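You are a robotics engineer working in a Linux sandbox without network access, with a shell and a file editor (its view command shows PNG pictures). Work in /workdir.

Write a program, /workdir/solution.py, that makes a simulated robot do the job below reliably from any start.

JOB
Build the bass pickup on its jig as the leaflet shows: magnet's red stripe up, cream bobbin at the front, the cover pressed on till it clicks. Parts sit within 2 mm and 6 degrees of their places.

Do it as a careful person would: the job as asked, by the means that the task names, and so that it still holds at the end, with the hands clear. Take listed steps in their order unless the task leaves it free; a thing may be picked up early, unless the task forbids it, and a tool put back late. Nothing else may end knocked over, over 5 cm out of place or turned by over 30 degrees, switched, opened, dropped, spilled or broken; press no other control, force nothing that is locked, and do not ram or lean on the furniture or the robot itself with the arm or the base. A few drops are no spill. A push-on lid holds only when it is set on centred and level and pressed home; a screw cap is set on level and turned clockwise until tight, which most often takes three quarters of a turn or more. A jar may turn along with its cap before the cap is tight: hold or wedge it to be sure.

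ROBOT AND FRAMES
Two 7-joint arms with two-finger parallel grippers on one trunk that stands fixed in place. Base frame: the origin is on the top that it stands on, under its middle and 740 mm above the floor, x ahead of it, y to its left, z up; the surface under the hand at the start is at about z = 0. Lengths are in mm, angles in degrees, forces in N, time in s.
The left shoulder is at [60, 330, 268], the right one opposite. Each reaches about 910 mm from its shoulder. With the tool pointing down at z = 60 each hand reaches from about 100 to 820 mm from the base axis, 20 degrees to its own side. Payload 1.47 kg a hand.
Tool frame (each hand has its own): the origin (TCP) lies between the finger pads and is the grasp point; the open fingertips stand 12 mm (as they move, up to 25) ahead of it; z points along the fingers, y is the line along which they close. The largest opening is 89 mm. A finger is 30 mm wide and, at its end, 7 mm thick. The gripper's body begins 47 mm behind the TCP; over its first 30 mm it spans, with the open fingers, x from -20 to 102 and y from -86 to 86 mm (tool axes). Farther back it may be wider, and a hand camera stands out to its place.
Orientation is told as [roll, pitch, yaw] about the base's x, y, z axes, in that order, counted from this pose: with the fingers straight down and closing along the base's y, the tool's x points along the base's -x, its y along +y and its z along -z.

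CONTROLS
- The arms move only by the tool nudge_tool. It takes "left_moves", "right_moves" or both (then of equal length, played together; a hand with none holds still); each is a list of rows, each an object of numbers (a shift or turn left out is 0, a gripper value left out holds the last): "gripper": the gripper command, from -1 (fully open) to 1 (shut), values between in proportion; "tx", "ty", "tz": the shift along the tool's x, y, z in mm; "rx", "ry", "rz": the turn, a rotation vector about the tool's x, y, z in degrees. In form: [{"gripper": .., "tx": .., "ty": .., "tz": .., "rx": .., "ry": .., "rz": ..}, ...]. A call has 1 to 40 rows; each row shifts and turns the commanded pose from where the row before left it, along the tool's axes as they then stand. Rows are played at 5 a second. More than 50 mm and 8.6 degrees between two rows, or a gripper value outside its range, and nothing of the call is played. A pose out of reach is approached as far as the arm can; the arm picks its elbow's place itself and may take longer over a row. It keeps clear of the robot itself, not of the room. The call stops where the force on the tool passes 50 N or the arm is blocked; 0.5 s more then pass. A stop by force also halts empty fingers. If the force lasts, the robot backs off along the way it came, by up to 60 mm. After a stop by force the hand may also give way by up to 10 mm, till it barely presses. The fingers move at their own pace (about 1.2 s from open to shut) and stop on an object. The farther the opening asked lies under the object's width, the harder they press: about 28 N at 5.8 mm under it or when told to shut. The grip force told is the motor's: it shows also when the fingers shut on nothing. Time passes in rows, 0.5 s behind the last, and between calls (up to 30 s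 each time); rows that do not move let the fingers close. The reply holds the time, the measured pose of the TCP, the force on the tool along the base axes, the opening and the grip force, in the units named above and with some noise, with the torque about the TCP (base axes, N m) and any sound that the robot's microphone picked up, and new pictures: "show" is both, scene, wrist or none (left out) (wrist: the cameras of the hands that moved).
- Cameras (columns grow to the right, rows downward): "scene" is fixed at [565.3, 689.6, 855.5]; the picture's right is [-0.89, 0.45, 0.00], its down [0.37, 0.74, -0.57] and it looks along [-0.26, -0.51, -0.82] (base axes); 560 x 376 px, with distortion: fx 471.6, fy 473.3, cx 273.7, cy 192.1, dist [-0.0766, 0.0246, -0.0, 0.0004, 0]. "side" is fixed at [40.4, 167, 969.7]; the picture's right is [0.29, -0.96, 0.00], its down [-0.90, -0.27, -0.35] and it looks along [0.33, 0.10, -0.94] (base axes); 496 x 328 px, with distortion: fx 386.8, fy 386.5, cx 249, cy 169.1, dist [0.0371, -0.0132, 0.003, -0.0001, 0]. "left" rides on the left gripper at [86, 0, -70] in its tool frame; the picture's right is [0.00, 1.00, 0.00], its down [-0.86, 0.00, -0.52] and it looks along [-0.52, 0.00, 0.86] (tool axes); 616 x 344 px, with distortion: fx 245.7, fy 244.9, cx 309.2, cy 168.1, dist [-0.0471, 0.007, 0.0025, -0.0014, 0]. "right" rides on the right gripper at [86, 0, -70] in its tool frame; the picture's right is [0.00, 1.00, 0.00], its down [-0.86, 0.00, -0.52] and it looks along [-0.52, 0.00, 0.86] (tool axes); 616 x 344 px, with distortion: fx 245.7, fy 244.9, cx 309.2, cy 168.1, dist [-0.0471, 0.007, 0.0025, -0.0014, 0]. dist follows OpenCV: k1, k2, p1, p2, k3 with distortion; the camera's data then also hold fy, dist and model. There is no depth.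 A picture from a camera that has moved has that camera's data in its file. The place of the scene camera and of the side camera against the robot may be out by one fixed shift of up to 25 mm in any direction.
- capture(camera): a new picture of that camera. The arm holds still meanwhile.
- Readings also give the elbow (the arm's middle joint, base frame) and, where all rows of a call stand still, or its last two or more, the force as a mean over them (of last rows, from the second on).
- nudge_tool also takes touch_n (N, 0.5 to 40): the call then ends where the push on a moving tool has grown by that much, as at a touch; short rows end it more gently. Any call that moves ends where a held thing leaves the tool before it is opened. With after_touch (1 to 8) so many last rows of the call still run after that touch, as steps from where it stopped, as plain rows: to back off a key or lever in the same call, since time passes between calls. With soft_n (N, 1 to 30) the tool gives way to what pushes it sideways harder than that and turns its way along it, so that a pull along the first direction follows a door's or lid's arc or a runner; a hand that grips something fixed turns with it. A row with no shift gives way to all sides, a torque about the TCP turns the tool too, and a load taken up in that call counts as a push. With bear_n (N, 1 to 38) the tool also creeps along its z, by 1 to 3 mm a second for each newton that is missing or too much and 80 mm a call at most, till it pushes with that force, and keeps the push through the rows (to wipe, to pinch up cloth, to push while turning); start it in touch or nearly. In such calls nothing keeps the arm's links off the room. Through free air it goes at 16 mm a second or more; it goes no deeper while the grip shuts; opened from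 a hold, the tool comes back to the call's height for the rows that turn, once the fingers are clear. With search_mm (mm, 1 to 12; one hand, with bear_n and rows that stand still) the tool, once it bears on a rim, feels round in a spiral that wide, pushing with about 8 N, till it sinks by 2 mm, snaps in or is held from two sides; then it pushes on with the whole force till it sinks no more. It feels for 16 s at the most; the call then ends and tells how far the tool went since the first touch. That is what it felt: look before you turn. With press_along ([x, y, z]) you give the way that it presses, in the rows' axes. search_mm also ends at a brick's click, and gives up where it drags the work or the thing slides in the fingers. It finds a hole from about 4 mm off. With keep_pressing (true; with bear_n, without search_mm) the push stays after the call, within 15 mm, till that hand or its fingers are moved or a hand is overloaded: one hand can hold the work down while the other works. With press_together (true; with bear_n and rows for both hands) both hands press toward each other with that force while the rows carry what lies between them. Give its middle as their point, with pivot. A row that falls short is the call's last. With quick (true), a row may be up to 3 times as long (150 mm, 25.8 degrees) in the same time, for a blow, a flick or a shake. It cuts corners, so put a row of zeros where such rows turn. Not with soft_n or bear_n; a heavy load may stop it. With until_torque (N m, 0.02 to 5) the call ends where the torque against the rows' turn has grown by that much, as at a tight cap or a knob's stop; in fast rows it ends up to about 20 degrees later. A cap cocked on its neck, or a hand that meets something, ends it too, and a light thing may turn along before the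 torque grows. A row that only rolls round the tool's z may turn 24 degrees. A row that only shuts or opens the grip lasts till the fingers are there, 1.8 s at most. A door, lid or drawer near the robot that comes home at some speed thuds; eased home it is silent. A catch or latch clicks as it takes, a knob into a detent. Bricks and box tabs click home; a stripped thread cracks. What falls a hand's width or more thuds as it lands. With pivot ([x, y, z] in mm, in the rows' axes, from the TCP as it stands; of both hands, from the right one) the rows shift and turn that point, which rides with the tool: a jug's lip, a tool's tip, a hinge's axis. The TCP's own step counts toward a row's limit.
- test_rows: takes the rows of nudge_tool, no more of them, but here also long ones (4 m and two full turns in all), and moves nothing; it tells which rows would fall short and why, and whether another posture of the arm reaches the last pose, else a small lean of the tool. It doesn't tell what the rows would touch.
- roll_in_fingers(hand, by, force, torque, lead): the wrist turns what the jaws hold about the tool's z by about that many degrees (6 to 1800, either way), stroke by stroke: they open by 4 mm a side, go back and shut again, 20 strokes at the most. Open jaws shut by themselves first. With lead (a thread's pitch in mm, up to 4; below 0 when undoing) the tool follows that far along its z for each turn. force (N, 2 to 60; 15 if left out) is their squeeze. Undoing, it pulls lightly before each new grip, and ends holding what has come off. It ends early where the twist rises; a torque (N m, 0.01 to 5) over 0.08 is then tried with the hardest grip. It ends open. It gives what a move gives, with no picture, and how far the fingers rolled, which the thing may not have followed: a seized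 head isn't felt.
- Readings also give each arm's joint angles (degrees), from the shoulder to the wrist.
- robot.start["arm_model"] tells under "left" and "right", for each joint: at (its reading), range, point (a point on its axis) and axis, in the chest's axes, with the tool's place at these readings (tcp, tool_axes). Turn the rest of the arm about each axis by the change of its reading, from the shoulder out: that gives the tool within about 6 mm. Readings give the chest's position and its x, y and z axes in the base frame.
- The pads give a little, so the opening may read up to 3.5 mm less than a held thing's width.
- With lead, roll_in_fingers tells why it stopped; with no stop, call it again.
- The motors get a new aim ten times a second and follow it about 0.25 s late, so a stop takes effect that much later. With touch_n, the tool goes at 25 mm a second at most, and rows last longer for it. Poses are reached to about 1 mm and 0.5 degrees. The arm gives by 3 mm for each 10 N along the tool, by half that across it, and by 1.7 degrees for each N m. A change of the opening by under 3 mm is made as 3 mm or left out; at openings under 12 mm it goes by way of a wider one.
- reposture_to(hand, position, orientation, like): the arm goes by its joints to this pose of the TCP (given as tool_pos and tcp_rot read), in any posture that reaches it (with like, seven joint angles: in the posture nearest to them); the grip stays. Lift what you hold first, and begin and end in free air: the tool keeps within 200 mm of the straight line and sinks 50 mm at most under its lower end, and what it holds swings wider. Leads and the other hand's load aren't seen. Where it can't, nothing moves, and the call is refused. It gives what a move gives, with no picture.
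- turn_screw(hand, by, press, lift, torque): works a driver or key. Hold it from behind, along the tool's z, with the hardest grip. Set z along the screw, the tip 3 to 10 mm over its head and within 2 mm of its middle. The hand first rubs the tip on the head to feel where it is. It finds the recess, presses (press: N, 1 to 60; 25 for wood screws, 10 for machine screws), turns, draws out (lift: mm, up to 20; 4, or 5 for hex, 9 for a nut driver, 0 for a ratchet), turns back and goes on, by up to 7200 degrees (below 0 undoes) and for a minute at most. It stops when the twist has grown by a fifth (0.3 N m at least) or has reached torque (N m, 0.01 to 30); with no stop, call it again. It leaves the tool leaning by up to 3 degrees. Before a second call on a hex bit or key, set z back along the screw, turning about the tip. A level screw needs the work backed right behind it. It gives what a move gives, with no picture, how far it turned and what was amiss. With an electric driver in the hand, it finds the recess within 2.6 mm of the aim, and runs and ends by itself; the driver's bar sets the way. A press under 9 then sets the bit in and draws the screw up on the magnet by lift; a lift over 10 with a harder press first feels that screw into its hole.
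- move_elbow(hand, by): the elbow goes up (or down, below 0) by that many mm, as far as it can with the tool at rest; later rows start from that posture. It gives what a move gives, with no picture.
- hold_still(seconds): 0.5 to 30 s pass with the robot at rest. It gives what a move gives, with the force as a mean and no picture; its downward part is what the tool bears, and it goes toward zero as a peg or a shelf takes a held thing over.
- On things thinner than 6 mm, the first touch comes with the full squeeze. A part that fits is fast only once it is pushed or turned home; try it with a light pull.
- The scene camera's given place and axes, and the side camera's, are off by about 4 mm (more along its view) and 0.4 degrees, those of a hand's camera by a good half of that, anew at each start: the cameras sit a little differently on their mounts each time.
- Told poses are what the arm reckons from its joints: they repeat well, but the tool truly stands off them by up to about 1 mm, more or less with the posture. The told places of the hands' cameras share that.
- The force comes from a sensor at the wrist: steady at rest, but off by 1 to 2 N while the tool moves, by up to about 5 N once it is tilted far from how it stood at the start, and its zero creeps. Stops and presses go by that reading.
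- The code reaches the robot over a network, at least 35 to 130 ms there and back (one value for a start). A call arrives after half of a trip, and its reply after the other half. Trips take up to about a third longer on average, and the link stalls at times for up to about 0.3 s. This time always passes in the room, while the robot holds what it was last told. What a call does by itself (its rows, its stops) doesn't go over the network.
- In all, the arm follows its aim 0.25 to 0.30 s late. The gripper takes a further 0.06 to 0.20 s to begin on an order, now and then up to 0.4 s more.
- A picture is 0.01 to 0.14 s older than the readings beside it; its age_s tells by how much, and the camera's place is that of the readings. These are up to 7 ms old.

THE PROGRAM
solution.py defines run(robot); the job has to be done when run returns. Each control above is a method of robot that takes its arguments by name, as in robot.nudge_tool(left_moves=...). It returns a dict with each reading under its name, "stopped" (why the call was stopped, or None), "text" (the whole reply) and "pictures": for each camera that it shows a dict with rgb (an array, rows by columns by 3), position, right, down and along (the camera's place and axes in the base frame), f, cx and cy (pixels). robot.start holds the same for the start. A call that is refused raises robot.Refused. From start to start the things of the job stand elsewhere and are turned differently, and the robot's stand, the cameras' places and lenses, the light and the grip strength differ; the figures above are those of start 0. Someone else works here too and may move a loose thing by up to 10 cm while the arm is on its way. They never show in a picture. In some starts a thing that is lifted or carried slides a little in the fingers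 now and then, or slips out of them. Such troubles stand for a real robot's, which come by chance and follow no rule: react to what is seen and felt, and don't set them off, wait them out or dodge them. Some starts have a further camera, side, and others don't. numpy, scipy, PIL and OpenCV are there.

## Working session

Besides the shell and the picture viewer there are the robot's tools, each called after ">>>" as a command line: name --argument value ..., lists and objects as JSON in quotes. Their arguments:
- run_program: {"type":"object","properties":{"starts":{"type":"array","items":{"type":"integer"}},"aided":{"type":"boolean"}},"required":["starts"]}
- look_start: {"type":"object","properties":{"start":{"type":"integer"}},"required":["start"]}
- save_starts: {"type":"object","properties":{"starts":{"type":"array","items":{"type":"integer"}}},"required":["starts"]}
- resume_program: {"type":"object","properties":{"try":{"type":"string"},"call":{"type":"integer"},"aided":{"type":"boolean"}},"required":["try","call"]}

Start 0 reads:
clock: 0.0
left_tool_pos: [352.0, 535.7, 354.0]
left_tcp_rot: [0.0, -0.1, 0.0]
left_ft_force: [0.0, 0.0, 0.0]
left_wrist_torque: [0.0, 0.0, 0.0]
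left_opening: 88.8
left_grip_force: 0.1
left_joint angles: [-37.7, -23.3, 2.0, 119.0, 0.8, 84.2, 144.0]
left_elbow: [8.1, 287.1, 557.9]
right_tool_pos: [388.4, 48.9, 339.5]
right_tcp_rot: [-0.1, 0.0, -0.1]
right_ft_force: [0.0, 0.0, 0.0]
right_wrist_torque: [0.0, 0.0, 0.0]
right_opening: 88.8
right_grip_force: 0.1
right_joint angles: [18.3, 5.5, 32.8, 93.1, -3.0, 82.4, -128.6]
right_elbow: [119.1, -281.1, 556.1]
chest position: [-0.1, -0.1, 267.8]
chest axes: [[1.0, -0.0002, 0.0], [0.0002, 1.0, 0.0], [0.0, 0.0, 1.0]]
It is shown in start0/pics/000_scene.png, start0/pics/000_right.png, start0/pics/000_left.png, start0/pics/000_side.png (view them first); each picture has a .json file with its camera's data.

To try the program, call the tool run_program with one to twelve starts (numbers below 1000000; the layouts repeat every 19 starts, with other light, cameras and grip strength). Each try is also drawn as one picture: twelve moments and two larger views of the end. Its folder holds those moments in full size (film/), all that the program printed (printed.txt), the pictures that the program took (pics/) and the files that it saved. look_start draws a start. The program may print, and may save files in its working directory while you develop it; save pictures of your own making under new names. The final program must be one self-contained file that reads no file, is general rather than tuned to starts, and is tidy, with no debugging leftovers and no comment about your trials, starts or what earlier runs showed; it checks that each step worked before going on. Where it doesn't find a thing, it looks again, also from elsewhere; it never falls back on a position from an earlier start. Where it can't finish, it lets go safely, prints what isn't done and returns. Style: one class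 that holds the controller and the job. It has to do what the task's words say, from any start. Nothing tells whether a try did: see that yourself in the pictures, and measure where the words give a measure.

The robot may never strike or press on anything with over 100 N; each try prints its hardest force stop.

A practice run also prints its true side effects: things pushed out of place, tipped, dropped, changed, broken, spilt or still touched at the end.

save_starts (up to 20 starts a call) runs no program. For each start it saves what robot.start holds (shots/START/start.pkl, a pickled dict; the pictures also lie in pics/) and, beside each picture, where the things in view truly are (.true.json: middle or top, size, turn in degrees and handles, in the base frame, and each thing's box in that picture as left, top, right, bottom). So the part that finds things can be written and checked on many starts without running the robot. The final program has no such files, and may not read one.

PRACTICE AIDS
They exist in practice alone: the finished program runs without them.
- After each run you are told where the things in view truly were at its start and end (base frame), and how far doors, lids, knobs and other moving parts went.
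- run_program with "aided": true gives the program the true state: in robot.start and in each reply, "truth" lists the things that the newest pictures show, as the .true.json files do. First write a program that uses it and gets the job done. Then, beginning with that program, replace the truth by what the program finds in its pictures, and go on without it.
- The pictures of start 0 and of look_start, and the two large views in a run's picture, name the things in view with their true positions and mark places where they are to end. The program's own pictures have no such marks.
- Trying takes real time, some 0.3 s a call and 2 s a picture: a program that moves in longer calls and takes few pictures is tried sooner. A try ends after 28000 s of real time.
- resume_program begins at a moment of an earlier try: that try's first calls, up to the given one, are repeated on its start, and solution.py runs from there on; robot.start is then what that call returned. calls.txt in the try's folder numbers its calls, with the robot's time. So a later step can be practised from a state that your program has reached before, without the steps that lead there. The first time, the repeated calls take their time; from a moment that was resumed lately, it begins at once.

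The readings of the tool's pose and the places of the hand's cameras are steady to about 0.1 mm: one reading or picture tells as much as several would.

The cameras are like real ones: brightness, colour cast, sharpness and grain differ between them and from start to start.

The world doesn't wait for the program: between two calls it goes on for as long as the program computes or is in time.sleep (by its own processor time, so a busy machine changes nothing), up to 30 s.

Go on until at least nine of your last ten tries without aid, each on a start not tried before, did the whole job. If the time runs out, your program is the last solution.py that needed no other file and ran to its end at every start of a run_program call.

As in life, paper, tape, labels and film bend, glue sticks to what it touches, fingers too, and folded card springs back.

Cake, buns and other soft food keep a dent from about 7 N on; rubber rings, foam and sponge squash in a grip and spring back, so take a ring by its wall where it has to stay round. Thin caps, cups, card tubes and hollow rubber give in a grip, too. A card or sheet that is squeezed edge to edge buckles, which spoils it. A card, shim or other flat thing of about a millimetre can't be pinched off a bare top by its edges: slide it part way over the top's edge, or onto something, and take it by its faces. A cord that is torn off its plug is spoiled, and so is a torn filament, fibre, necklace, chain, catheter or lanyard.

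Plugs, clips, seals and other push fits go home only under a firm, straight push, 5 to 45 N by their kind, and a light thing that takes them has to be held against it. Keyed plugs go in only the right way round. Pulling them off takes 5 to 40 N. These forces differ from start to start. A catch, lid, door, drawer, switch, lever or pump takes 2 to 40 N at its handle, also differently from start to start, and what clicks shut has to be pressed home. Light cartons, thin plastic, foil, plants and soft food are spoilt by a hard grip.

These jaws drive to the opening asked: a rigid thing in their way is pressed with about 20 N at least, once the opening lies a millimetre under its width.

```bash
cd /workdir; ls -laR . | head -50; cat start0/pics/*.json; nproc; free -g; python3 -c "import cv2, scipy, numpy; print(cv2.__version__, scipy.__version__, numpy.__version__)"
```

```text
.:
total 16
drwxr-xr-x  4 agent agent 4096 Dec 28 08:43 .
drwxr-xr-x 22 root  root  4096 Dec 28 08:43 ..
drwxr-xr-x  2 agent agent 4096 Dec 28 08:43 pics
drwxr-xr-x  3 agent agent 4096 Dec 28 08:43 start0

./pics:
total 8
drwxr-xr-x 2 agent agent 4096 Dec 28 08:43 .
drwxr-xr-x 4 agent agent 4096 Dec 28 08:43 ..

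./start0:
total 12
drwxr-xr-x 3 agent agent 4096 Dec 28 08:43 .
drwxr-xr-x 4 agent agent 4096 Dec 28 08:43 ..
drwxr-xr-x 2 agent agent 4096 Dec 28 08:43 pics

./start0/pics:
total 1028
drwxr-xr-x 2 agent agent   4096 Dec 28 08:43 .
drwxr-xr-x 3 agent agent   4096 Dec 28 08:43 ..
-rw-r--r-- 1 agent agent    268 Jan  1  1970 000_left.json
-rw-r--r-- 1 agent agent 296106 Jan  1  1970 000_left.png
-rw-r--r-- 1 agent agent    270 Jan  1  1970 000_right.json
-rw-r--r-- 1 agent agent 266589 Jan  1  1970 000_right.png
-rw-r--r-- 1 agent agent    270 Jan  1  1970 000_scene.json
-rw-r--r-- 1 agent agent 241219 Jan  1  1970 000_scene.png
-rw-r--r-- 1 agent agent    271 Jan  1  1970 000_side.json
-rw-r--r-- 1 agent agent 216906 Jan  1  1970 000_side.png
{"position": [266.8, 535.7, 424.1], "right": [0.0003, 1.0, -0.0007], "down": [0.8548, 0.0001, 0.519], "along": [0.519, -0.0007, -0.8548], "f": 245.7, "cx": 309.2, "cy": 168.1, "fy": 244.9, "dist": [-0.0471, 0.007, 0.0025, -0.0014, 0], "model": "radial", "age_s": 0.03}{"position": [303.0, 49.2, 408.0], "right": [0.0008, 1.0, -0.0025], "down": [0.8551, 0.0005, 0.5185], "along": [0.5185, -0.0026, -0.8551], "f": 245.7, "cx": 309.2, "cy": 168.1, "fy": 244.9, "dist": [-0.0471, 0.007, 0.0025, -0.0014, 0], "model": "radial", "age_s": 0.025}{"position": [565.3, 689.6, 855.5], "right": [-0.8937, 0.4486, 0.0], "down": [0.369, 0.7351, -0.5688], "along": [-0.2552, -0.5083, -0.8225], "f": 471.6, "cx": 273.7, "cy": 192.1, "fy": 473.3, "dist": [-0.0766, 0.0246, -0.0, 0.0004, 0], "model": "radial", "age_s": 0.118}{"position": [40.4, 167.0, 969.7], "right": [0.2868, -0.958, 0.0], "down": [-0.8988, -0.2691, -0.3461], "along": [0.3316, 0.0993, -0.9382], "f": 386.8, "cx": 249.0, "cy": 169.1, "fy": 386.5, "dist": [0.0371, -0.0132, 0.003, -0.0001, 0], "model":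 "radial", "age_s": 0.101}2
               total        used        free      shared  buff/cache   available
Mem:               3           0           3           0           0           3
Swap:              0           0           0
4.12.0 1.16.1 2.3.5
```

View /workdir/start0/pics/000_scene.png

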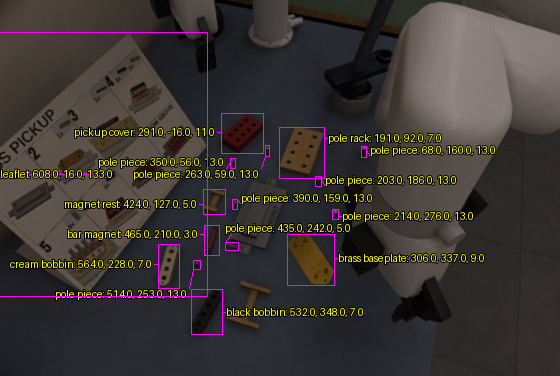

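View /workdir/start0/pics/000_right.png

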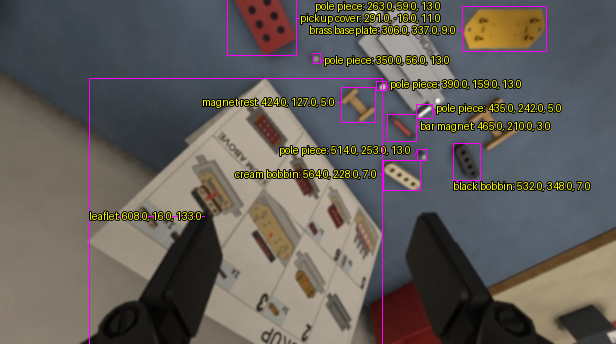

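View /workdir/start0/pics/000_left.png

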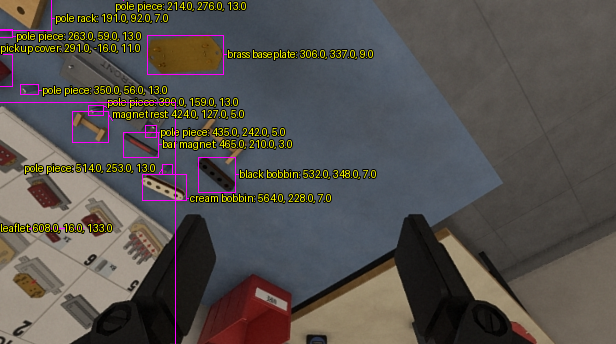

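View /workdir/start0/pics/000_side.png

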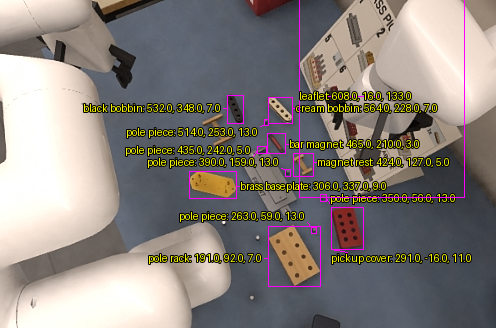

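>>> save_starts --starts '[0,1,2,3,4,5,6,7,8,9,10,11,12,13,14,15,16,17,18]'

```text
shots/0: start.pkl, pics/000_scene.true.json, pics/000_right.true.json, pics/000_left.true.json, pics/000_side.true.json
shots/1: start.pkl, pics/000_scene.true.json, pics/000_right.true.json, pics/000_left.true.json, pics/000_side.true.json
shots/2: start.pkl, pics/000_scene.true.json, pics/000_right.true.json, pics/000_left.true.json, pics/000_side.true.json
shots/3: start.pkl, pics/000_scene.true.json, pics/000_right.true.json, pics/000_left.true.json, pics/000_side.true.json
shots/4: start.pkl, pics/000_scene.true.json, pics/000_right.true.json, pics/000_left.true.json, pics/000_side.true.json
shots/5: start.pkl, pics/000_scene.true.json, pics/000_right.true.json, pics/000_left.true.json, pics/000_side.true.json
shots/6: start.pkl, pics/000_scene.true.json, pics/000_right.true.json, pics/000_left.true.json, pics/000_side.true.json
shots/7: start.pkl, pics/000_scene.true.json, pics/000_right.true.json, pics/000_left.true.json, pics/000_side.true.json
shots/8: start.pkl, pics/000_scene.true.json, pics/000_right.true.json, pics/000_left.true.json, pics/000_side.true.json
shots/9: start.pkl, pics/000_scene.true.json, pics/000_right.true.json, pics/000_left.true.json, pics/000_side.true.json
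shots/10: start.pkl, pics/000_scene.true.json, pics/000_right.true.json, pics/000_left.true.json, pics/000_side.true.json
shots/11: start.pkl, pics/000_scene.true.json, pics/000_right.true.json, pics/000_left.true.json, pics/000_side.true.json
shots/12: start.pkl, pics/000_scene.true.json, pics/000_right.true.json, pics/000_left.true.json, pics/000_side.true.json
shots/13: start.pkl, pics/000_scene.true.json, pics/000_right.true.json, pics/000_left.true.json, pics/000_side.true.json
shots/14: start.pkl, pics/000_scene.true.json, pics/000_right.true.json, pics/000_left.true.json, pics/000_side.true.json
shots/15: start.pkl, pics/000_scene.true.json, pics/000_right.true.json, pics/000_left.true.json, pics/000_side.true.json
shots/16: start.pkl, pics/000_scene.true.json, pics/000_right.true.json, pics/000_left.true.json, pics/000_side.true.json
shots/17: start.pkl, pics/000_scene.true.json, pics/000_right.true.json, pics/000_left.true.json, pics/000_side.true.json
shots/18: start.pkl, pics/000_scene.true.json, pics/000_right.true.json, pics/000_left.true.json, pics/000_side.true.json
```

```bash
cd /workdir; ls shots/0 shots/0/pics; python3 -c "
import json
for t in json.load(open('shots/0/pics/000_scene.true.json')): print(t)
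" ; cat shots/0/pics/000_scene.true.json | head -c 3000; python3 -c "
import pickle
d=pickle.load(open('shots/0/start.pkl','rb'))
for k,v in d.items():
    if k=='pictures':
        for c,p in v.items(): print(c,{a:(b if a!='rgb' else b.shape) for a,b in p.items()})
    else: print(k,repr(v))
"
```

```text
shots/0:
pics
start.pkl

shots/0/pics:
000_left.json
000_left.png
000_left.true.json
000_right.json
000_right.png
000_right.true.json
000_scene.json
000_scene.png
000_scene.true.json
000_side.json
000_side.png
000_side.true.json
time_s
things
{"time_s": 0.0, "things": [{"name": "brass baseplate", "centre": [306.0, 337.0, 9.0], "size": [122.0, 52.0, 17.0], "yaw": 92.0, "tilt": 0, "foot_top_z": [0.0, 17.0], "box": [287, 234, 334, 285]}, {"name": "bar magnet", "centre": [465.0, 210.0, 3.0], "size": [64.0, 12.0, 6.0], "yaw": 51.0, "tilt": 0, "foot_top_z": [0.0, 6.0], "box": [204, 225, 219, 255]}, {"name": "cream bobbin", "centre": [564.0, 228.0, 7.0], "size": [88.0, 22.0, 13.0], "yaw": -124.0, "tilt": 0, "foot_top_z": [0.0, 13.0], "box": [158, 244, 179, 288]}, {"name": "black bobbin", "centre": [532.0, 348.0, 7.0], "size": [88.0, 22.0, 13.0], "yaw": -142.0, "tilt": 0, "foot_top_z": [0.0, 13.0], "box": [191, 289, 222, 334]}, {"name": "pole piece", "centre": [263.0, 59.0, 13.0], "size": [10.0, 10.0, 25.0], "yaw": 118.0, "tilt": 0, "foot_top_z": [0.0, 25.0], "box": [265, 145, 269, 156]}, {"name": "pole piece", "centre": [203.0, 186.0, 13.0], "size": [10.0, 10.0, 25.0], "yaw": 112.0, "tilt": 0, "foot_top_z": [0.0, 25.0], "box": [315, 176, 321, 186]}, {"name": "pole piece", "centre": [68.0, 160.0, 13.0], "size": [10.0, 10.0, 25.0], "yaw": 114.0, "tilt": 0, "foot_top_z": [0.0, 25.0], "box": [361, 146, 366, 157]}, {"name": "pole piece", "centre": [350.0, 56.0, 13.0], "size": [10.0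, 10.0, 25.0], "yaw": -12.0, "tilt": 0, "foot_top_z": [0.0, 25.0], "box": [230, 158, 235, 168]}, {"name": "pole piece", "centre": [514.0, 253.0, 13.0], "size": [10.0, 10.0, 25.0], "yaw": 174.0, "tilt": 0, "foot_top_z": [0.0, 25.0], "box": [193, 260, 200, 269]}, {"name": "pole piece", "centre": [435.0, 242.0, 5.0], "size": [10.0, 10.0, 25.0], "yaw": 45.0, "tilt": 90, "foot_top_z": [-1.0, 10.0], "box": [225, 242, 238, 250]}, {"name": "pole piece", "centre": [214.0, 276.0, 13.0], "size": [10.0, 10.0, 25.0], "yaw": -15.0, "tilt": 0, "foot_top_z": [0.0, 25.0], "box": [332, 209, 338, 219]}, {"name": "pole piece", "centre": [390.0, 159.0, 13.0], "size": [10.0, 10.0, 25.0], "yaw": 141.0, "tilt": 0, "foot_top_z": [0.0, 25.0], "box": [232, 199, 237, 209]}, {"name": "pickup cover", "centre": [291.0, -16.0, 11.0], "size": [95.0, 52.0, 22.0], "yaw": -154.0, "tilt": 0, "foot_top_z": [0.0, 22.0], "box": [221, 113, 263, 153]}, {"name": "leaflet", "centre": [608.0, 16.0, 133.0], "size": [420.0, 193.0, 265.0], "yaw": -146.0, "tilt": 0, "foot_top_z": [0.0, 265.0], "box": [-15, 32, 207, 296]}, {"name": "magnet rest", "centre": [424.0, 127.0, 5.0], "size": [52.0, 30.0, 10.0], "yaw": -135.0, "tilt": 0, "foot_top_z": [0.0, 10.0], "box": [203, 189, 225, 214]}, {"name": "pole rack", "centre": [191.0, 92.0, 7.0], "size": [125.0, 70.0, 13.0], "yaw": -135.0, "tilt": 0, "foot_top_z": [0.0, 13.0], "box": [279, 127, 324, 178]}]}stopped None
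text 'clock: 0.0\nleft_tool_pos: [352.0, 535.7, 354.0]\nleft_tcp_rot: [0.0, -0.1, 0.0]\nleft_ft_force: [0.0, 0.0, 0.0]\nleft_wrist_torque: [0.0, 0.0, 0.0]\nleft_opening: 88.8\nleft_grip_force: 0.1\nleft_joint angles: [-37.7, -23.3, 2.0, 119.0, 0.8, 84.2, 144.0]\nleft_elbow: [8.1, 287.1, 557.9]\nright_tool_pos: [388.4, 48.9, 339.5]\nright_tcp_rot: [-0.1, 0.0, -0.1]\nright_ft_force: [0.0, 0.0, 0.0]\nright_wrist_torque: [0.0, 0.0, 0.0]\nright_opening: 88.8\nright_grip_force: 0.1\nright_joint angles: [18.3, 5.5, 32.8, 93.1, -3.0, 82.4, -128.6]\nright_elbow: [119.1, -281.1, 556.1]\nchest position: [-0.1, -0.1, 267.8]\nchest axes: [[1.0, -0.0002, 0.0], [0.0002, 1.0, 0.0], [0.0, 0.0, 1.0]]'
clock 0.0
left_tool_pos [352.0, 535.7, 354.0]
left_tcp_rot [0.0, -0.1, 0.0]
left_ft_force [0.0, 0.0, 0.0]
left_wrist_torque [0.0, 0.0, 0.0]
left_opening 88.8
left_grip_force 0.1
left_joint angles [-37.7, -23.3, 2.0, 119.0, 0.8, 84.2, 144.0]
left_elbow [8.1, 287.1, 557.9]
right_tool_pos [388.4, 48.9, 339.5]
right_tcp_rot [-0.1, 0.0, -0.1]
right_ft_force [0.0, 0.0, 0.0]
right_wrist_torque [0.0, 0.0, 0.0]
right_opening 88.8
right_grip_force 0.1
right_joint angles [18.3, 5.5, 32.8, 93.1, -3.0, 82.4, -128.6]
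right_elbow [119.1, -281.1, 556.1]
chest position [-0.1, -0.1, 267.8]
chest axes [[1.0, -0.0002, 0.0], [0.0002, 1.0, 0.0], [0.0, 0.0, 1.0]]
scene {'position': array([565.3, 689.6, 855.5]), 'right': array([-0.8937,  0.4486,  0.    ]), 'down': array([ 0.369 ,  0.7351, -0.5688]), 'along': array([-0.2552, -0.5083, -0.8225]), 'f': 471.6, 'cx': 273.7, 'cy': 192.1, 'fy': 473.3, 'dist': array([-0.0766,  0.0246, -0.    ,  0.0004,  0.    ]), 'model': 'radial', 'age_s': 0.118, 'rgb': (376, 560, 3)}
right {'position': array([303. ,  49.2, 408. ]), 'right': array([ 8.0e-04,  1.0e+00, -2.5e-03]), 'down': array([8.551e-01, 5.000e-04, 5.185e-01]), 'along': array([ 0.5185, -0.0026, -0.8551]), 'f': 245.7, 'cx': 309.2, 'cy': 168.1, 'fy': 244.9, 'dist': array([-0.0471,  0.007 ,  0.0025, -0.0014,  0.    ]), 'model': 'radial', 'age_s': 0.025, 'rgb': (344, 616, 3)}
left {'position': array([266.8, 535.7, 424.1]), 'right': array([ 3.e-04,  1.e+00, -7.e-04]), 'down': array([8.548e-01, 1.000e-04, 5.190e-01]), 'along': array([ 5.190e-01, -7.000e-04, -8.548e-01]), 'f': 245.7, 'cx': 309.2, 'cy': 168.1, 'fy': 244.9, 'dist': array([-0.0471,  0.007 ,  0.0025, -0.0014,  0.    ]), 'model': 'radial', 'age_s': 0.03, 'rgb': (344, 616, 3)}
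side {'position': array([ 40.4, 167. , 969.7]), 'right': array([ 0.2868, -0.958 ,  0.    ]), 'down': array([-0.8988, -0.2691, -0.3461]), 'along': array([ 0.3316,  0.0993, -0.9382]), 'f': 386.8, 'cx': 249.0, 'cy': 169.1, 'fy': 386.5, 'dist': array([ 0.0371, -0.0132,  0.003 , -0.0001,  0.    ]), 'model': 'radial', 'age_s': 0.101, 'rgb': (328, 496, 3)}
arm_model {'left': {'at': [-37.74, -23.32, 2.0, 119.02, 0.8, 84.21, 143.99], 'range': [[-175.0, 175.0], [-116.0, 118.0], [-175.0, 175.0], [-3.0, 181.0], [-175.0, 175.0], [-95.0, 178.0], [-175.0, 175.0]], 'point': [[60.0, 330.0, 0.0], [60.0, 330.0, 0.0], [-31.7, 259.0, 269.1], [7.5, 287.1, 289.9], [290.1, 491.0, 332.9], [290.1, 491.0, 332.9], [351.7, 535.7, 236.0]], 'axis': [[0.0, 0.0, -1.0], [-0.6121, 0.7908, 0.0], [0.313, 0.2423, -0.9183], [-0.5864, 0.8099, 0.0138], [-0.8051, -0.5847, 0.0996], [-0.5876, 0.8092, -0.0001], [-0.0011, -0.0007, 1.0]], 'slides': [False, False, False, False, False, False, False], 'tcp': [351.9, 535.8, 86.2], 'tool_axes': [[-1.0, 0.0004, -0.0011], [0.0004, 1.0, 0.0007], [0.0011, 0.0007, -1.0]]}, 'right': {'at': [18.27, 5.46, 32.79, 93.06, -3.04, 82.4, -128.6], 'range': [[-175.0, 175.0], [-116.0, 118.0], [-175.0, 175.0], [-3.0, 181.0], [-175.0, 175.0], [-95.0, 178.0], [-175.0, 175.0]], 'point': [[60.0, -330.0, 0.0], [60.0, -330.0, 0.0], [86.5, -321.3, 291.7], [119.3, -280.5, 287.5], [340.9, -9.9, 318.6], [340.9, -9.9, 318.6], [388.4, 49.4, 221.6]], 'axis': [[0.0, 0.0, 1.0], [-0.3135, 0.9496, 0.0], [0.0904, 0.0299, 0.9955], [-0.7755, 0.6292, 0.0516], [0.6191, 0.7739, -0.133], [-0.781, 0.6246, -0.0009], [0.0002, -0.0012, -1.0]], 'slides': [False, False, False, False, False, False, False], 'tcp': [388.5, 49.2, 71.8], 'tool_axes': [[-1.0, 0.0008, -0.0002], [0.0008, 1.0, -0.0012], [0.0002, -0.0012, -1.0]]}}
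```

```bash
cd /workdir; mkdir -p view; cat > mont.py <<'E'
import cv2,sys,numpy as np
def mont(files,out,cols,scale=1.0,gamma=1.0,labels=None):
    ims=[cv2.imread(f) if isinstance(f,str) else f for f in files]
    ims=[cv2.resize(i,None,fx=scale,fy=scale,interpolation=cv2.INTER_CUBIC) if i is not None else np.zeros((10,10,3),np.uint8) for i in ims]
    h=max(i.shape[0] for i in ims);w=max(i.shape[1] for i in ims)
    rows=(len(ims)+cols-1)//cols
    M=np.zeros((rows*h,cols*w,3),np.uint8)
    for k,i in enumerate(ims):
        if gamma!=1: i=(255*(i/255.)**gamma).astype(np.uint8)
        i=np.ascontiguousarray(i)
        if labels: cv2.putText(i,str(labels[k]),(4,16),0,0.55,(0,255,255),1)
        M[k//cols*h:k//cols*h+i.shape[0],k%cols*w:k%cols*w+i.shape[1]]=i
    cv2.imwrite(out,M)
if __name__=='__main__':
    mont(sys.argv[4:],sys.argv[1],int(sys.argv[2]),float(sys.argv[3]),labels=[f.split('/')[-1] for f in sys.argv[4:]])
E
python3 -c "
from mont import *
mont([f'shots/{i}/pics/000_scene.png' for i in range(9)],'view/a.png',3,labels=range(9))
mont([f'shots/{i}/pics/000_scene.png' for i in range(9,19)],'view/b.png',3,labels=range(9,19))
"
python3 - <<'E'
import json,glob,pickle
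for s in range(19):
    T={}
    for f in glob.glob(f'/workdir/shots/{s}/pics/*.true.json'):
        for t in json.load(open(f))['things']:
            T[(t['name'],tuple(t['centre']))]=t
    d=pickle.load(open(f'/workdir/shots/{s}/start.pkl','rb'))
    print('---',s,list(d['pictures']),d['left_tool_pos'],d['right_tool_pos'],[ (p['rgb'].shape[:2],p['f']) for p in d['pictures'].values()])
    print('  '+'; '.join(f"{k[0]} {[int(x) for x in t['centre']]} y{t['yaw']:.0f} t{t['tilt']}" for k,t in sorted(T.items()) if k[0]!='pole piece'))
    print('  poles',[(*[int(x) for x in t['centre']],t['tilt']) for k,t in sorted(T.items()) if k[0]=='pole piece'])
E
```

```text
--- 0 ['scene', 'right', 'left', 'side'] [352.0, 535.7, 354.0] [388.4, 48.9, 339.5] [((376, 560), 471.6), ((344, 616), 245.7), ((344, 616), 245.7), ((328, 496), 386.8)]
  bar magnet [465, 210, 3] y51 t0; black bobbin [532, 348, 7] y-142 t0; brass baseplate [306, 337, 9] y92 t0; cream bobbin [564, 228, 7] y-124 t0; leaflet [608, 16, 133] y-146 t0; magnet rest [424, 127, 5] y-135 t0; pickup cover [291, -16, 11] y-154 t0; pole rack [191, 92, 7] y-135 t0
  poles [(68, 160, 13, 0), (203, 186, 13, 0), (214, 276, 13, 0), (263, 59, 13, 0), (350, 56, 13, 0), (390, 159, 13, 0), (435, 242, 5, 90), (514, 253, 13, 0)]
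--- 1 ['scene', 'right', 'left', 'side'] [416.3, 487.9, 293.7] [389.6, 40.2, 336.9] [((376, 560), 472.7), ((344, 616), 245.7), ((344, 616), 245.7), ((328, 496), 446.4)]
  bar magnet [392, 135, 5] y-22 t4; baseplate rest [456, 371, 6] y-135 t0; black bobbin [535, 315, 7] y-136 t0; brass baseplate [623, 223, 9] y-115 t0; cream bobbin [567, 254, 7] y-148 t0; leaflet [575, -53, 133] y-135 t0; magnet rest [414, 119, 5] y-139 t0; pickup cover [401, 2, 11] y-154 t0
  poles [(200, -27, 13, 0), (233, 243, 13, 0), (261, 229, 13, 0), (342, 256, 13, 0), (349, -85, 13, 0), (466, 300, 13, 0), (482, 178, 13, 0), (525, 89, 13, 0)]
--- 2 ['scene', 'right', 'left', 'side'] [441.0, 461.6, 265.5] [386.8, 61.1, 302.5] [((376, 560), 472.7), ((344, 616), 245.7), ((344, 616), 245.7), ((328, 496), 389.3)]
  bar magnet [377, 61, 11] y105 t23; baseplate rest [374, 343, 6] y-148 t0; black bobbin [471, 325, 7] y-155 t0; brass baseplate [292, 356, 16] y-170 t8; cream bobbin [503, 103, 7] y-138 t0; leaflet [548, -67, 133] y-143 t0; magnet rest [389, 92, 5] y-135 t0; pickup cover [246, -19, 11] y-118 t0
  poles [(45, 150, 13, 0), (86, 157, 13, 0), (131, 144, 13, 0), (155, 195, 13, 0), (218, 291, 13, 0), (303, 38, 13, 0), (407, 10, 13, 0), (468, 161, 13, 0)]
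--- 3 ['scene', 'right', 'left', 'side'] [439.7, 409.4, 335.0] [518.3, -7.1, 274.7] [((376, 560), 451.9), ((344, 616), 245.7), ((344, 616), 245.7), ((328, 496), 425.3)]
  bar magnet [410, 129, 5] y151 t4; baseplate rest [456, 371, 6] y-135 t0; black bobbin [492, 294, 7] y-130 t0; brass baseplate [509, 172, 17] y120 t8; cream bobbin [499, 227, 7] y-128 t0; leaflet [623, 4, 133] y-138 t0; magnet rest [438, 124, 5] y-128 t0; pickup cover [346, 71, 11] y-173 t0
  poles [(46, 203, 13, 0), (102, 61, 13, 0), (157, 188, 13, 0), (190, -21, 13, 0), (215, 313, 13, 0), (226, 26, 13, 0), (245, 73, 5, 90), (419, 173, 13, 0)]
--- 4 ['scene', 'right', 'left', 'side'] [370.2, 461.3, 315.2] [390.3, 32.1, 292.2] [((376, 560), 472.7), ((344, 616), 245.7), ((344, 616), 245.7), ((328, 496), 322.3)]
  bar magnet [386, 67, 3] y-58 t0; baseplate rest [456, 371, 6] y-135 t0; black bobbin [542, 320, 7] y58 t0; brass baseplate [605, 205, 9] y-150 t0; cream bobbin [529, 235, 7] y-132 t0; leaflet [572, -64, 133] y-135 t0; magnet rest [424, 127, 5] y-135 t0; pickup cover [267, -47, 11] y-137 t0; pole rack [191, 92, 7] y-135 t0
  poles [(232, 321, 13, 0), (284, 285, 13, 0), (313, 230, 13, 0), (376, 10, 13, 0), (390, -66, 13, 0), (457, 292, 13, 0), (494, 165, 13, 0)]
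--- 5 ['scene', 'right', 'left', 'side'] [466.3, 455.9, 290.0] [505.9, -27.5, 306.7] [((376, 560), 386.1), ((344, 616), 245.7), ((344, 616), 245.7), ((328, 496), 446.4)]
  bar magnet [456, 147, 3] y144 t0; baseplate rest [449, 376, 6] y-132 t0; black bobbin [475, 225, 7] y-102 t0; brass baseplate [451, 314, 21] y106 t1; cream bobbin [579, 266, 7] y12 t0; leaflet [529, -47, 133] y-132 t0; magnet rest [424, 127, 5] y-135 t0; pickup cover [255, -3, 11] y-122 t0
  poles [(76, 103, 13, 0), (252, 250, 13, 0), (306, -85, 13, 0), (322, 300, 13, 0), (330, 243, 9, 64), (364, 69, 13, 0), (364, 115, 13, 0), (430, 51, 13, 0)]
--- 6 ['scene', 'right', 'left', 'side'] [462.4, -9.7, 347.9] [393.1, -506.3, 278.5] [((376, 560), 420.2), ((344, 616), 245.7), ((344, 616), 245.7), ((328, 496), 446.3)]
  bar magnet [431, -272, 3] y-173 t0; black bobbin [197, -96, 7] y-93 t0; brass baseplate [177, -43, 17] y76 t20; cream bobbin [329, -60, 7] y-60 t0; leaflet [604, -223, 133] y-93 t0; magnet rest [360, -260, 5] y-90 t0; pickup cover [328, -431, 11] y5 t0; pole rack [220, -450, 7] y-90 t0
  poles [(154, -492, 13, 0), (171, -248, 13, 0), (176, -573, 13, 0), (178, -178, 13, 0), (291, -153, 13, 0), (368, -365, 13, 0), (380, -148, 13, 0), (432, -204, 13, 0)]
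--- 7 ['scene', 'right', 'left', 'side'] [373.2, 516.7, 353.7] [388.2, 52.6, 279.6] [((376, 560), 472.7), ((344, 616), 245.7), ((344, 616), 245.7), ((328, 496), 446.4)]
  bar magnet [495, 213, 3] y84 t0; black bobbin [484, 288, 7] y45 t0; brass baseplate [331, 348, 9] y137 t0; cream bobbin [551, 188, 7] y-104 t0; leaflet [611, 5, 133] y-139 t0; magnet rest [424, 127, 5] y-135 t0; pickup cover [331, 70, 11] y-7 t0; pole rack [191, 92, 7] y-135 t0
  poles [(157, 246, 13, 0), (217, 6, 13, 0), (217, 335, 13, 0), (234, 212, 13, 0), (247, 166, 13, 0), (262, -16, 13, 0), (312, 246, 13, 0), (367, -18, 13, 0)]
--- 8 ['scene', 'right', 'left', 'side'] [411.1, 213.2, 287.6] [373.2, -118.4, 332.5] [((376, 560), 463.9), ((344, 616), 245.7), ((344, 616), 245.7), ((328, 496), 379.3)]
  bar magnet [358, 101, 9] y128 t11; black bobbin [143, 40, 7] y-18 t0; brass baseplate [268, 131, 16] y-1 t7; cream bobbin [133, 155, 7] y31 t0; leaflet [396, 367, 133] y0 t0; magnet rest [319, 129, 5] y1 t0; pickup cover [470, 156, 11] y-18 t0; pole rack [500, -30, 7] y0 t0
  poles [(242, 229, 13, 0), (260, -104, 13, 0), (350, -143, 13, 0), (387, -114, 13, 0), (514, 29, 13, 0), (589, 11, 13, 0), (603, -96, 13, 0), (625, 131, 13, 0)]
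--- 9 ['scene', 'right', 'left', 'side'] [366.2, 526.0, 353.9] [386.9, 59.6, 343.4] [((376, 560), 471.8), ((344, 616), 245.7), ((344, 616), 245.7), ((328, 496), 408.9)]
  bar magnet [468, 180, 3] y-11 t0; black bobbin [531, 237, 7] y45 t0; brass baseplate [595, 334, 9] y138 t0; cream bobbin [580, 193, 7] y-114 t0; leaflet [606, -21, 133] y-138 t0; magnet rest [424, 127, 5] y-135 t0; pickup cover [444, 54, 11] y-134 t0; pole rack [191, 92, 7] y-135 t0
  poles [(106, 47, 13, 0), (176, 179, 13, 0), (248, 212, 13, 0), (275, 241, 13, 0), (331, -73, 13, 0), (333, 86, 13, 0), (372, 108, 13, 0), (421, 300, 13, 0)]
--- 10 ['scene', 'right', 'left', 'side'] [419.4, 473.0, 251.4] [462.6, 13.2, 296.8] [((376, 560), 472.7), ((344, 616), 245.7), ((344, 616), 245.7), ((328, 496), 446.4)]
  bar magnet [363, 79, 3] y-179 t0; baseplate rest [423, 403, 6] y-158 t0; black bobbin [491, 240, 7] y-165 t0; brass baseplate [340, 413, 16] y-150 t8; cream bobbin [588, 223, 7] y-103 t0; leaflet [557, -77, 133] y-130 t0; magnet rest [424, 127, 5] y-135 t0; pickup cover [290, 21, 11] y-135 t0
  poles [(94, 11, 13, 0), (200, 219, 13, 0), (246, 172, 13, 0), (257, 225, 13, 0), (328, -45, 13, 0), (351, 300, 13, 0), (459, 167, 13, 0), (468, 116, 13, 0)]
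--- 11 ['scene', 'right', 'left', 'side'] [391.7, 507.3, 343.4] [530.7, -6.3, 280.0] [((376, 560), 472.7), ((344, 616), 245.7), ((344, 616), 245.7), ((328, 496), 392.1)]
  bar magnet [398, 118, 13] y-40 t0; baseplate rest [440, 389, 6] y-137 t0; black bobbin [487, 316, 7] y-137 t0; brass baseplate [422, 322, 18] y0 t10; cream bobbin [548, 259, 7] y106 t0; leaflet [632, 15, 133] y-136 t0; magnet rest [410, 137, 5] y-134 t0; pickup cover [362, 25, 11] y14 t0
  poles [(89, 197, 13, 0), (146, -62, 13, 0), (187, 328, 13, 0), (201, 265, 13, 0), (214, 232, 13, 0), (257, -55, 13, 0), (469, 81, 13, 0), (531, 187, 13, 0)]
--- 12 ['scene', 'right', 'left', 'side'] [473.8, 429.2, 271.7] [385.0, -72.1, 337.5] [((376, 560), 421.0), ((344, 616), 245.7), ((344, 616), 245.7), ((328, 496), 446.4)]
  bar magnet [460, 167, 8] y24 t10; baseplate rest [456, 371, 6] y-135 t0; black bobbin [477, 278, 7] y-127 t0; brass baseplate [564, 219, 17] y159 t9; cream bobbin [534, 244, 7] y-135 t0; leaflet [589, -39, 133] y-141 t0; magnet rest [424, 127, 5] y-135 t0; pickup cover [371, 9, 11] y-39 t0
  poles [(44, 163, 13, 0), (138, 204, 13, 0), (211, 247, 13, 0), (231, 180, 13, 0), (238, 319, 13, 0), (298, -74, 13, 0), (348, 94, 13, 0), (478, 100, 13, 0)]
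--- 13 ['scene', 'right', 'left', 'side'] [409.3, 460.6, 267.8] [458.5, 62.8, 247.2] [((376, 560), 430.1), ((344, 616), 245.7), ((344, 616), 245.7), ((328, 496), 446.4)]
  bar magnet [367, 95, 3] y-75 t0; baseplate rest [315, 348, 6] y-117 t0; black bobbin [475, 351, 7] y-116 t0; brass baseplate [271, 306, 18] y-139 t9; cream bobbin [536, 203, 7] y157 t0; leaflet [628, 9, 133] y-138 t0; magnet rest [424, 127, 5] y-135 t0; pickup cover [248, -28, 11] y168 t0
  poles [(71, 66, 13, 0), (84, 147, 13, 0), (238, 204, 13, 0), (301, 238, 13, 0), (399, 31, 13, 0), (437, 53, 13, 0), (442, 185, 13, 0), (491, 146, 13, 0)]
--- 14 ['scene', 'right', 'left', 'side'] [424.8, 479.4, 291.3] [461.5, 31.5, 331.5] [((376, 560), 442.0), ((344, 616), 245.7), ((344, 616), 245.7), ((328, 496), 446.4)]
  bar magnet [428, 99, 13] y-121 t0; baseplate rest [456, 371, 6] y-135 t0; black bobbin [498, 317, 7] y-122 t0; brass baseplate [553, 191, 9] y-154 t0; cream bobbin [539, 259, 7] y-124 t0; leaflet [663, 39, 133] y-130 t0; magnet rest [428, 99, 5] y-121 t0; pickup cover [294, 41, 11] y-132 t0
  poles [(145, 16, 13, 0), (178, -46, 13, 0), (236, 232, 13, 0), (256, 305, 13, 0), (363, 302, 13, 0), (373, 78, 13, 0), (390, 3, 13, 0), (444, 30, 13, 0)]
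--- 15 ['scene', 'right', 'left', 'side'] [361.2, 151.6, 328.1] [481.6, -257.5, 310.2] [((376, 560), 454.4), ((344, 616), 245.7), ((344, 616), 245.7), ((328, 496), 324.7)]
  bar magnet [341, -108, 13] y152 t0; baseplate rest [535, 40, 6] y180 t0; black bobbin [477, -93, 7] y-161 t0; brass baseplate [560, -89, 9] y75 t0; cream bobbin [477, -156, 7] y-161 t0; leaflet [359, -310, 133] y-175 t0; magnet rest [340, -110, 5] y180 t0; pickup cover [232, -118, 11] y148 t0
  poles [(77, -57, 13, 0), (145, -45, 13, 0), (167, 102, 13, 0), (205, -35, 13, 0), (244, 48, 13, 0), (281, 178, 13, 0), (326, 84, 13, 0), (425, 53, 13, 0)]
--- 16 ['scene', 'right', 'left', 'side'] [369.0, 279.0, 319.5] [462.2, -26.1, 296.0] [((376, 560), 427.8), ((344, 616), 245.7), ((344, 616), 245.7), ((328, 496), 393.8)]
  bar magnet [341, 51, 3] y66 t0; baseplate rest [415, 343, 6] y-131 t0; black bobbin [468, 275, 7] y-132 t0; brass baseplate [458, 362, 20] y-63 t16; cream bobbin [483, 100, 7] y-142 t0; leaflet [523, -59, 133] y-135 t0; magnet rest [389, 92, 5] y-135 t0; pickup cover [265, -21, 11] y-139 t0
  poles [(168, -39, 13, 0), (224, 30, 13, 0), (227, 173, 13, 0), (249, 216, 13, 0), (322, -67, 13, 0), (414, 66, 13, 0), (414, 158, 13, 0), (455, 163, 13, 0)]
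--- 17 ['scene', 'right', 'left', 'side'] [351.0, 394.0, 324.6] [459.7, 50.6, 259.8] [((376, 560), 472.7), ((344, 616), 245.7), ((344, 616), 245.7), ((328, 496), 331.0)]
  bar magnet [406, 110, 13] y-172 t0; baseplate rest [421, 336, 6] y-135 t0; black bobbin [491, 287, 7] y-128 t0; brass baseplate [233, 276, 9] y-73 t0; cream bobbin [487, 153, 7] y71 t0; leaflet [548, -52, 133] y-134 t0; magnet rest [385, 103, 5] y-145 t0; pickup cover [255, -14, 11] y-135 t0
  poles [(62, 61, 13, 0), (142, 171, 13, 0), (145, -41, 13, 0), (195, -103, 13, 0), (247, 54, 13, 0), (313, -152, 13, 0), (313, 42, 13, 0), (373, 278, 13, 0)]
--- 18 ['scene', 'right', 'left', 'side'] [362.1, 149.7, 315.2] [375.8, -110.7, 352.1] [((376, 560), 421.9), ((344, 616), 245.7), ((344, 616), 245.7), ((328, 496), 377.1)]
  bar magnet [398, 140, 3] y-70 t0; black bobbin [171, 53, 7] y6 t0; brass baseplate [64, -104, 9] y-4 t0; cream bobbin [221, 181, 7] y7 t0; leaflet [383, 349, 133] y0 t0; magnet rest [310, 110, 5] y0 t0; pickup cover [491, 179, 11] y173 t0; pole rack [500, -30, 7] y0 t0
  poles [(257, 78, 13, 0), (310, 217, 13, 0), (340, -76, 13, 0), (351, 74, 13, 0), (362, -244, 13, 0), (419, 45, 13, 0), (431, 30, 5, 90), (496, -211, 13, 0)]
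```

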